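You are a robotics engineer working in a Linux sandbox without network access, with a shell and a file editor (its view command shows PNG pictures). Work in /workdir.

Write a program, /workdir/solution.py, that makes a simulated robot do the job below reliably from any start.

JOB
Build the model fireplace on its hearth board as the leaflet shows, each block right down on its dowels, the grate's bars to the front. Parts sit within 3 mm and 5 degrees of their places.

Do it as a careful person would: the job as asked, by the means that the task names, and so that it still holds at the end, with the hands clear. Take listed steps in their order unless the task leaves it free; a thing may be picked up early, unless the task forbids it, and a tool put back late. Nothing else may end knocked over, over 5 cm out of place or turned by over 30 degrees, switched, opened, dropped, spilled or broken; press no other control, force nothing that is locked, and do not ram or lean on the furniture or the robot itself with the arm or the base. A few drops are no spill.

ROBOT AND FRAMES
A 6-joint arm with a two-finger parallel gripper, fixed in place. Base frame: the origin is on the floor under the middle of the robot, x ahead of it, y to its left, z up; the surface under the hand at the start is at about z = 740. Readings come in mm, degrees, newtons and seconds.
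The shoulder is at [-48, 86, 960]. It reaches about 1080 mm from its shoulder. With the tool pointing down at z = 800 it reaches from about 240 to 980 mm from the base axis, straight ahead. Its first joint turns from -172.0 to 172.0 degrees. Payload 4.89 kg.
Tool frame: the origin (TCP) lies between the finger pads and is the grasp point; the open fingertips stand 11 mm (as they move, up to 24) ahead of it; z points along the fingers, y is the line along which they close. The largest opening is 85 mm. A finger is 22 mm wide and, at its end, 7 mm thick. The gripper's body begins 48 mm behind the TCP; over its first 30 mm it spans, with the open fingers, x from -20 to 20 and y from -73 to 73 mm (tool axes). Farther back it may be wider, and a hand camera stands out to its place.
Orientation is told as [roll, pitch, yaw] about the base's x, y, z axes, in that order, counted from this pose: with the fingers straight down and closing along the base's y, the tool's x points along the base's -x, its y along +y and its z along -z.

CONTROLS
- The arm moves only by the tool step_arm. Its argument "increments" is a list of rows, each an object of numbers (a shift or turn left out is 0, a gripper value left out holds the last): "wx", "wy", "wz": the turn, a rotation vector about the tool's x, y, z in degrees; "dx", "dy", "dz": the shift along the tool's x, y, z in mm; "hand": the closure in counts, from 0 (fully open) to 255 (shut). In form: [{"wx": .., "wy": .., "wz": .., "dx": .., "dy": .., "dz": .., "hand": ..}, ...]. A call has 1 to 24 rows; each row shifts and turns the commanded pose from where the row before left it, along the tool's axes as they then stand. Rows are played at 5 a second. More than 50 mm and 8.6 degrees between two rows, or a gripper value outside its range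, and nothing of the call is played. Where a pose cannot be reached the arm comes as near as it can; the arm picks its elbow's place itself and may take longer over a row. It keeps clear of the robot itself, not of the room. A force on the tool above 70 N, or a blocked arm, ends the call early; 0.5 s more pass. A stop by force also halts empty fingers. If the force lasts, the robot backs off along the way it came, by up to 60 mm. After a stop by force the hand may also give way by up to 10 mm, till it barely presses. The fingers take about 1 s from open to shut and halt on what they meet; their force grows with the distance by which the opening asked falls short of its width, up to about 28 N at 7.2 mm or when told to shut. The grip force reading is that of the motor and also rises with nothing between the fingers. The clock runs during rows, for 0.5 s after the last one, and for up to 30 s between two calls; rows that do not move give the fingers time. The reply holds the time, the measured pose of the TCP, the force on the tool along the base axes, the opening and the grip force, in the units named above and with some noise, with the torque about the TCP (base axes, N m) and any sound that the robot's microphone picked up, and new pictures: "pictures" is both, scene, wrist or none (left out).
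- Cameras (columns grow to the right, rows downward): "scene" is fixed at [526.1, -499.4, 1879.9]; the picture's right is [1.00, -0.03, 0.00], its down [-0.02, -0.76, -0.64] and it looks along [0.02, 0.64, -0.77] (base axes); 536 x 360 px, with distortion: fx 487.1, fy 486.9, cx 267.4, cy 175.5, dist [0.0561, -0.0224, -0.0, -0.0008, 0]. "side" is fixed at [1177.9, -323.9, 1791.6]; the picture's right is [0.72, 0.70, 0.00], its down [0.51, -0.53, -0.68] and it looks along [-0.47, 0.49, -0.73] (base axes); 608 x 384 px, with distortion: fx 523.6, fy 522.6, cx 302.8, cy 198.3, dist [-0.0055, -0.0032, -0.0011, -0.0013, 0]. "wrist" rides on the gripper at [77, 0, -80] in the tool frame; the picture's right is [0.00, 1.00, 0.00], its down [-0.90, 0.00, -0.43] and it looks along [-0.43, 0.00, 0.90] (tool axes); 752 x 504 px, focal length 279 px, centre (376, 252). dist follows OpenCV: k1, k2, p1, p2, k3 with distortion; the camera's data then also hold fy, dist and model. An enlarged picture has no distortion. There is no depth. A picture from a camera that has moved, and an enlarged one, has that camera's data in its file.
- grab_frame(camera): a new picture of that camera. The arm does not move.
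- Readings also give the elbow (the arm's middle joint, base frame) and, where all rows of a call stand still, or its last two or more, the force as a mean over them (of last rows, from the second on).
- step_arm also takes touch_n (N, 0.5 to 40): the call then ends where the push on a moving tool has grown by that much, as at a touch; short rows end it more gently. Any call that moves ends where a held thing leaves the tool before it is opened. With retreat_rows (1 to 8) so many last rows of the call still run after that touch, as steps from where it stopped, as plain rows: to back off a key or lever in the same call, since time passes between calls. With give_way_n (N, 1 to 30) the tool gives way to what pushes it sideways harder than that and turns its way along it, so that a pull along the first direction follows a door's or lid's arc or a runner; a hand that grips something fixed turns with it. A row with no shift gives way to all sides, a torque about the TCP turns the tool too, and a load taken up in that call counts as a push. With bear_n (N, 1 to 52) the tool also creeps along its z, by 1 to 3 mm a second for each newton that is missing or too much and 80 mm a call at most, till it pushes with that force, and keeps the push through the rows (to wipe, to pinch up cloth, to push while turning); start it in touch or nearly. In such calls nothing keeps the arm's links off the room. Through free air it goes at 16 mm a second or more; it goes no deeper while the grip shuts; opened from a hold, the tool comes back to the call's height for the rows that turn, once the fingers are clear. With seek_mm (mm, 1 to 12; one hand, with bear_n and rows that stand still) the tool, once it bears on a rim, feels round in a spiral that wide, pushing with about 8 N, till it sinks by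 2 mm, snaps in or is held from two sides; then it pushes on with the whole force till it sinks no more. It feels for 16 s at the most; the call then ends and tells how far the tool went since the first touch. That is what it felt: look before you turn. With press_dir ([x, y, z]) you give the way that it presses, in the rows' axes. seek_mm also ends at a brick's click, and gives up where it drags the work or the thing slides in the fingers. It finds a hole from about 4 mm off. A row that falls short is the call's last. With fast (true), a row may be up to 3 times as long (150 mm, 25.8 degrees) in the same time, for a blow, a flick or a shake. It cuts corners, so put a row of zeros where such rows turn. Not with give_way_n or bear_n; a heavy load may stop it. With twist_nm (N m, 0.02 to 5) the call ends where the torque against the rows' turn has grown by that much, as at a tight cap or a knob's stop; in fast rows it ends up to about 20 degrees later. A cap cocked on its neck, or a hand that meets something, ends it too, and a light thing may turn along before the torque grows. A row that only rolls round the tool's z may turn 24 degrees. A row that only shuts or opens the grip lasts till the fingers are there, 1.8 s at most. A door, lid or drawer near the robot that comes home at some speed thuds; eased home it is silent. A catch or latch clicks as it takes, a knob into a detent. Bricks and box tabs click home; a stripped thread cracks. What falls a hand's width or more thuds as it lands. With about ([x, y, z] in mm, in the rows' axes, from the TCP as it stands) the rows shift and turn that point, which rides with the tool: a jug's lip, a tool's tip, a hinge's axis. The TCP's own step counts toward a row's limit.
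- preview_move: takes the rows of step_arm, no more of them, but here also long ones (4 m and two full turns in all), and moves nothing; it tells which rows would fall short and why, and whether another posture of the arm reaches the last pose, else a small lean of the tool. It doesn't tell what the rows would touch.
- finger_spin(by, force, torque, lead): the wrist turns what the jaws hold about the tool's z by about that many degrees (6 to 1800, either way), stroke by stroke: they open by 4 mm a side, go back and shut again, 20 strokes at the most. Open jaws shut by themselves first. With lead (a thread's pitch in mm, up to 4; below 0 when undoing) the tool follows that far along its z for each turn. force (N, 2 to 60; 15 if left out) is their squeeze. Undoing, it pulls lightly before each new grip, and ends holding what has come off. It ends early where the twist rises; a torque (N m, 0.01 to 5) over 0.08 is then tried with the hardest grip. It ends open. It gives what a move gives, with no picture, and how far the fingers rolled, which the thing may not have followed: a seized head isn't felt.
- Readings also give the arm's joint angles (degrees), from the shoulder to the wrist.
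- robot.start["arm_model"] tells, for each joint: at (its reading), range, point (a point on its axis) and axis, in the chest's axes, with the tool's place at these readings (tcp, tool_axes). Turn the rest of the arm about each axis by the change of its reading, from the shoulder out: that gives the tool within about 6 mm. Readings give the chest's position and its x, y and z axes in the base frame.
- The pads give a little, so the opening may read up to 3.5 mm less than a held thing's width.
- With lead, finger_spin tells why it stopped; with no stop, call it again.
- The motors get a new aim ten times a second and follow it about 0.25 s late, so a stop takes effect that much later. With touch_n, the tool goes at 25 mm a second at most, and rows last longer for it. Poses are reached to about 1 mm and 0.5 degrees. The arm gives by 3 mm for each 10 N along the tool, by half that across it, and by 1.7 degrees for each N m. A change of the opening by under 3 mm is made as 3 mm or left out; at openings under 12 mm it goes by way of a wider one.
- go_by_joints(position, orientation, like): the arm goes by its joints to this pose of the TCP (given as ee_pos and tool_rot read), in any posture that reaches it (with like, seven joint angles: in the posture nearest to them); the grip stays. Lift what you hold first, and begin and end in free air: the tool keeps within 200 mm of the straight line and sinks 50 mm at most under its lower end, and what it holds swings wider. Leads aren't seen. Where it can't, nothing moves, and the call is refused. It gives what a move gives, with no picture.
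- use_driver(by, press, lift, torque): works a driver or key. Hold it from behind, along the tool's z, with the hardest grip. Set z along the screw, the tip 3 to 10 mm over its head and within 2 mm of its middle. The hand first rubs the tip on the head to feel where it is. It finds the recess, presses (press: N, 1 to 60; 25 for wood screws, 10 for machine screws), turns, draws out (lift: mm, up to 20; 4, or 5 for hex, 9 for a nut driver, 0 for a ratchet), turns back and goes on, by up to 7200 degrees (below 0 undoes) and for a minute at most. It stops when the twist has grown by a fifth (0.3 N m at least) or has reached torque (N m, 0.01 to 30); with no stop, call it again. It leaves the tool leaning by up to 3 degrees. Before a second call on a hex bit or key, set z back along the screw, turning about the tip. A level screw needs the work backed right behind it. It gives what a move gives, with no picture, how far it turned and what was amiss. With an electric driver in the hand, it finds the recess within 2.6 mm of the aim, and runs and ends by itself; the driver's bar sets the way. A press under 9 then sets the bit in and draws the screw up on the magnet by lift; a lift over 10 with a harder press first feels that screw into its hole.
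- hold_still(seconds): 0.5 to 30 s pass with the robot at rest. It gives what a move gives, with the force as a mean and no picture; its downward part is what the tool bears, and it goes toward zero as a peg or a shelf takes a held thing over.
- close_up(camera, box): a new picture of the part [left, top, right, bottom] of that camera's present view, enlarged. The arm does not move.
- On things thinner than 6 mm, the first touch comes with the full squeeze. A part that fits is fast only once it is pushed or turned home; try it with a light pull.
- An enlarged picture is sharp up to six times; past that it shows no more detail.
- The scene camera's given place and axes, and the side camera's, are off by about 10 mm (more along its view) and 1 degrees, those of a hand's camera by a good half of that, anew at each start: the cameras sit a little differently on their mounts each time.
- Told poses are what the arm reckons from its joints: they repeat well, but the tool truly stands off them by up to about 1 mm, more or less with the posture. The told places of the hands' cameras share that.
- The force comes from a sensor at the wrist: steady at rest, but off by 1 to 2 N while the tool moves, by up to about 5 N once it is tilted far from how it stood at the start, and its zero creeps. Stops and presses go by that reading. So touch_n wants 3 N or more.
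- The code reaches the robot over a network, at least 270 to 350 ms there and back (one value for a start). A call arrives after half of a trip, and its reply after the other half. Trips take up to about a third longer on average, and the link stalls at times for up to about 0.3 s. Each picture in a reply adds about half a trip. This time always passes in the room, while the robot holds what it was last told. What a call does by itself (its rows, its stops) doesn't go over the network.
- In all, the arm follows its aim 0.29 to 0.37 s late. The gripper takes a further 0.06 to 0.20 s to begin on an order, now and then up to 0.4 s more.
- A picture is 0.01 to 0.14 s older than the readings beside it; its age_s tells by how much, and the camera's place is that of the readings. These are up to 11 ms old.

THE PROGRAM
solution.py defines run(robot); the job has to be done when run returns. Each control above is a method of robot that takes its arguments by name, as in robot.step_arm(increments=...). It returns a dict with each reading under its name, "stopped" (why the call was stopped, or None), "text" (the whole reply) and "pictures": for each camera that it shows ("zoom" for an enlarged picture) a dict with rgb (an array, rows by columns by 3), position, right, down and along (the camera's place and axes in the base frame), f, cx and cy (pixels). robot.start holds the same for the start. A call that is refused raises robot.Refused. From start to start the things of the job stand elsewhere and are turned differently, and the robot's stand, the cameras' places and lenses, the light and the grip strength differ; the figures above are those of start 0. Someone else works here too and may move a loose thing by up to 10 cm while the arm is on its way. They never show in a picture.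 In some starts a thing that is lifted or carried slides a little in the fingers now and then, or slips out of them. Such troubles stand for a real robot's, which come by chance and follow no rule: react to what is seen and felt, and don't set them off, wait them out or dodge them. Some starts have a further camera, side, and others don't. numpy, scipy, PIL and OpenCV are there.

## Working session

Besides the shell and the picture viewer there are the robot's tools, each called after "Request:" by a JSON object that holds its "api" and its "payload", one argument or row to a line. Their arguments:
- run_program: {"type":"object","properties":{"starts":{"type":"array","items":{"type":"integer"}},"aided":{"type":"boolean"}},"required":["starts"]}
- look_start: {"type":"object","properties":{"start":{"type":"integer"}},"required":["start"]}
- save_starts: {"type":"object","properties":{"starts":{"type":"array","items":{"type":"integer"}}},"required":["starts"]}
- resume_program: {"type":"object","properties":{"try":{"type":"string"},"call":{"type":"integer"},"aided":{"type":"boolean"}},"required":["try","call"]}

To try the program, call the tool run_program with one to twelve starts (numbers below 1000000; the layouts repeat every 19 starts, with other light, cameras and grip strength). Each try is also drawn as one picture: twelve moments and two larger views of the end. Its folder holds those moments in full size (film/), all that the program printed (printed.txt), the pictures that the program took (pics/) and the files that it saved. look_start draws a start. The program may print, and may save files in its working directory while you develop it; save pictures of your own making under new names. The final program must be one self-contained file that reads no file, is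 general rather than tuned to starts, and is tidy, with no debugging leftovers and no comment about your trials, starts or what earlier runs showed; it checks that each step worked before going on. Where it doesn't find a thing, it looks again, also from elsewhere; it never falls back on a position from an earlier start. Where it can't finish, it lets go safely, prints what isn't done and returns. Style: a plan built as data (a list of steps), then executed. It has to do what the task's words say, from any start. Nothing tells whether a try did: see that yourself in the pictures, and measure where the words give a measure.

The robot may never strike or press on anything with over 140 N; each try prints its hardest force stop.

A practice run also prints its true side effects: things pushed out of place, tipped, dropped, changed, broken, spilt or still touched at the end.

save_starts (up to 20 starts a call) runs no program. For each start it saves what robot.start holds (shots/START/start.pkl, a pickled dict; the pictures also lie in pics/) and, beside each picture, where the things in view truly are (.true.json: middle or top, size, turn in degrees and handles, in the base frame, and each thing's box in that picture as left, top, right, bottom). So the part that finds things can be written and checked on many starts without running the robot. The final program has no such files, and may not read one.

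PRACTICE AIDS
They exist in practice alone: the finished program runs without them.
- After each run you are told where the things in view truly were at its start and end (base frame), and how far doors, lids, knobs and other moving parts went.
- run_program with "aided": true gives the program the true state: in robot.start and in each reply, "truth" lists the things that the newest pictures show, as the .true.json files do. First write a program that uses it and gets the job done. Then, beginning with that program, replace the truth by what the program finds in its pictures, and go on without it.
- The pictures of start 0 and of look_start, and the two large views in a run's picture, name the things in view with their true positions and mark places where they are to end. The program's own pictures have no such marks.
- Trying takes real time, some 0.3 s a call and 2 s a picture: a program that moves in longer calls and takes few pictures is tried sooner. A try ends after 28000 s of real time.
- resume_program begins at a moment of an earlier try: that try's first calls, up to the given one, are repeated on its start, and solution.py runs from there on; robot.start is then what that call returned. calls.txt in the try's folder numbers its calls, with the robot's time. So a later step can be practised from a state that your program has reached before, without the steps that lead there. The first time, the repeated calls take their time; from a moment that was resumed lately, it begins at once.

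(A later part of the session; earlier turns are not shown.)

View /workdir/tmp/o.png

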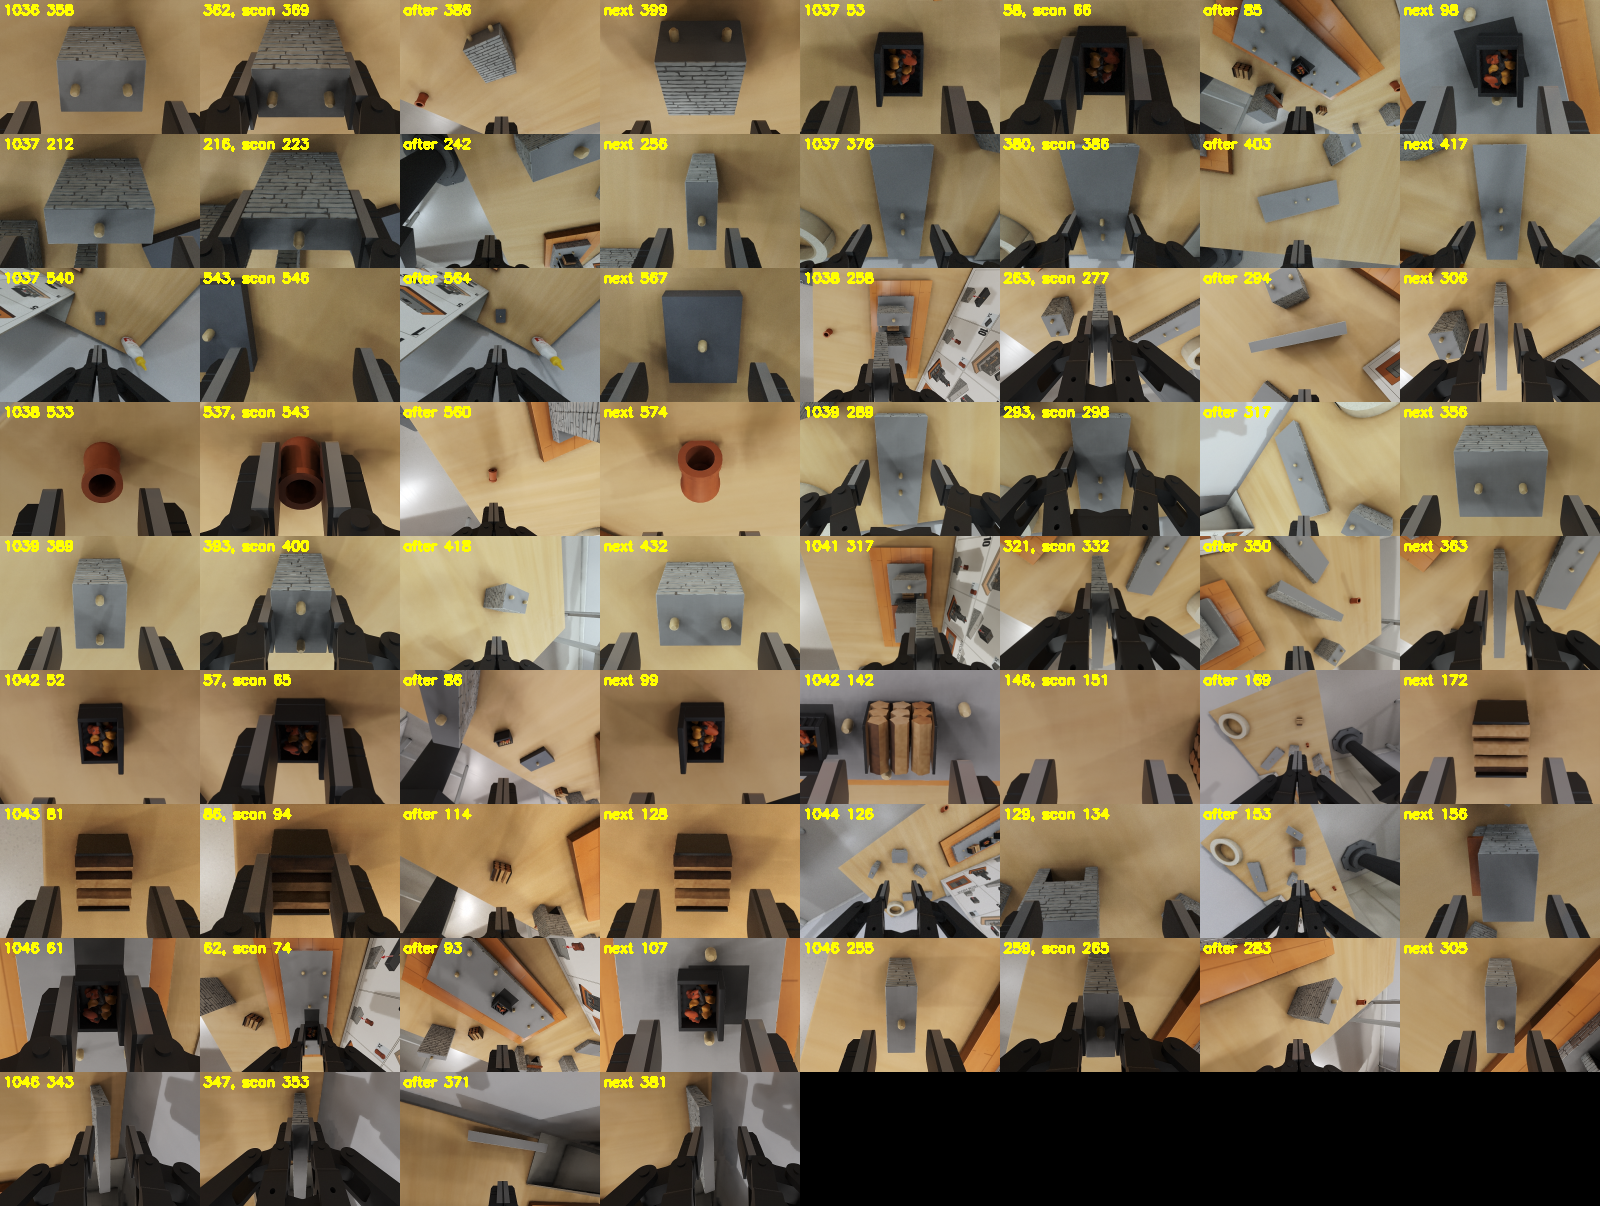

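```bash
cd /workdir && cmp solution.py tmp/final_048.py && echo "identical to tested build" && python3 -m py_compile solution.py && echo compiles && wc -l solution.py && echo "--- file access / truth / debug leftovers:" && (grep -nE "\bopen\(|pickle|np\.load|imread|imwrite|\.save\(|truth|DEBUG|debug|TODO" solution.py || echo none) && echo "--- imports:" && grep -nE "^(import|from) " solution.py && echo "--- run():" && sed -n '/^def run/,$p' solution.py
```

```text
identical to tested build
compiles
2370 solution.py
--- file access / truth / debug leftovers:
none
--- imports:
6:import contextlib
7:import copy
8:import functools
9:import itertools
10:from collections import Counter
11:from dataclasses import dataclass, field
13:import cv2
14:import numpy as np
15:from scipy import fft
16:from scipy.spatial import ConvexHull
17:from scipy.spatial.transform import Rotation
--- run():
def run(robot):
    builder = Builder(robot, PLAN)
    setback = builder.build()
    builder.withdraw()
    if builder.left:
        print(f"Not done: {', '.join(step.name for step in builder.left)}. Last setback: {setback}.")
    else:
        print("The fireplace is built.")
```

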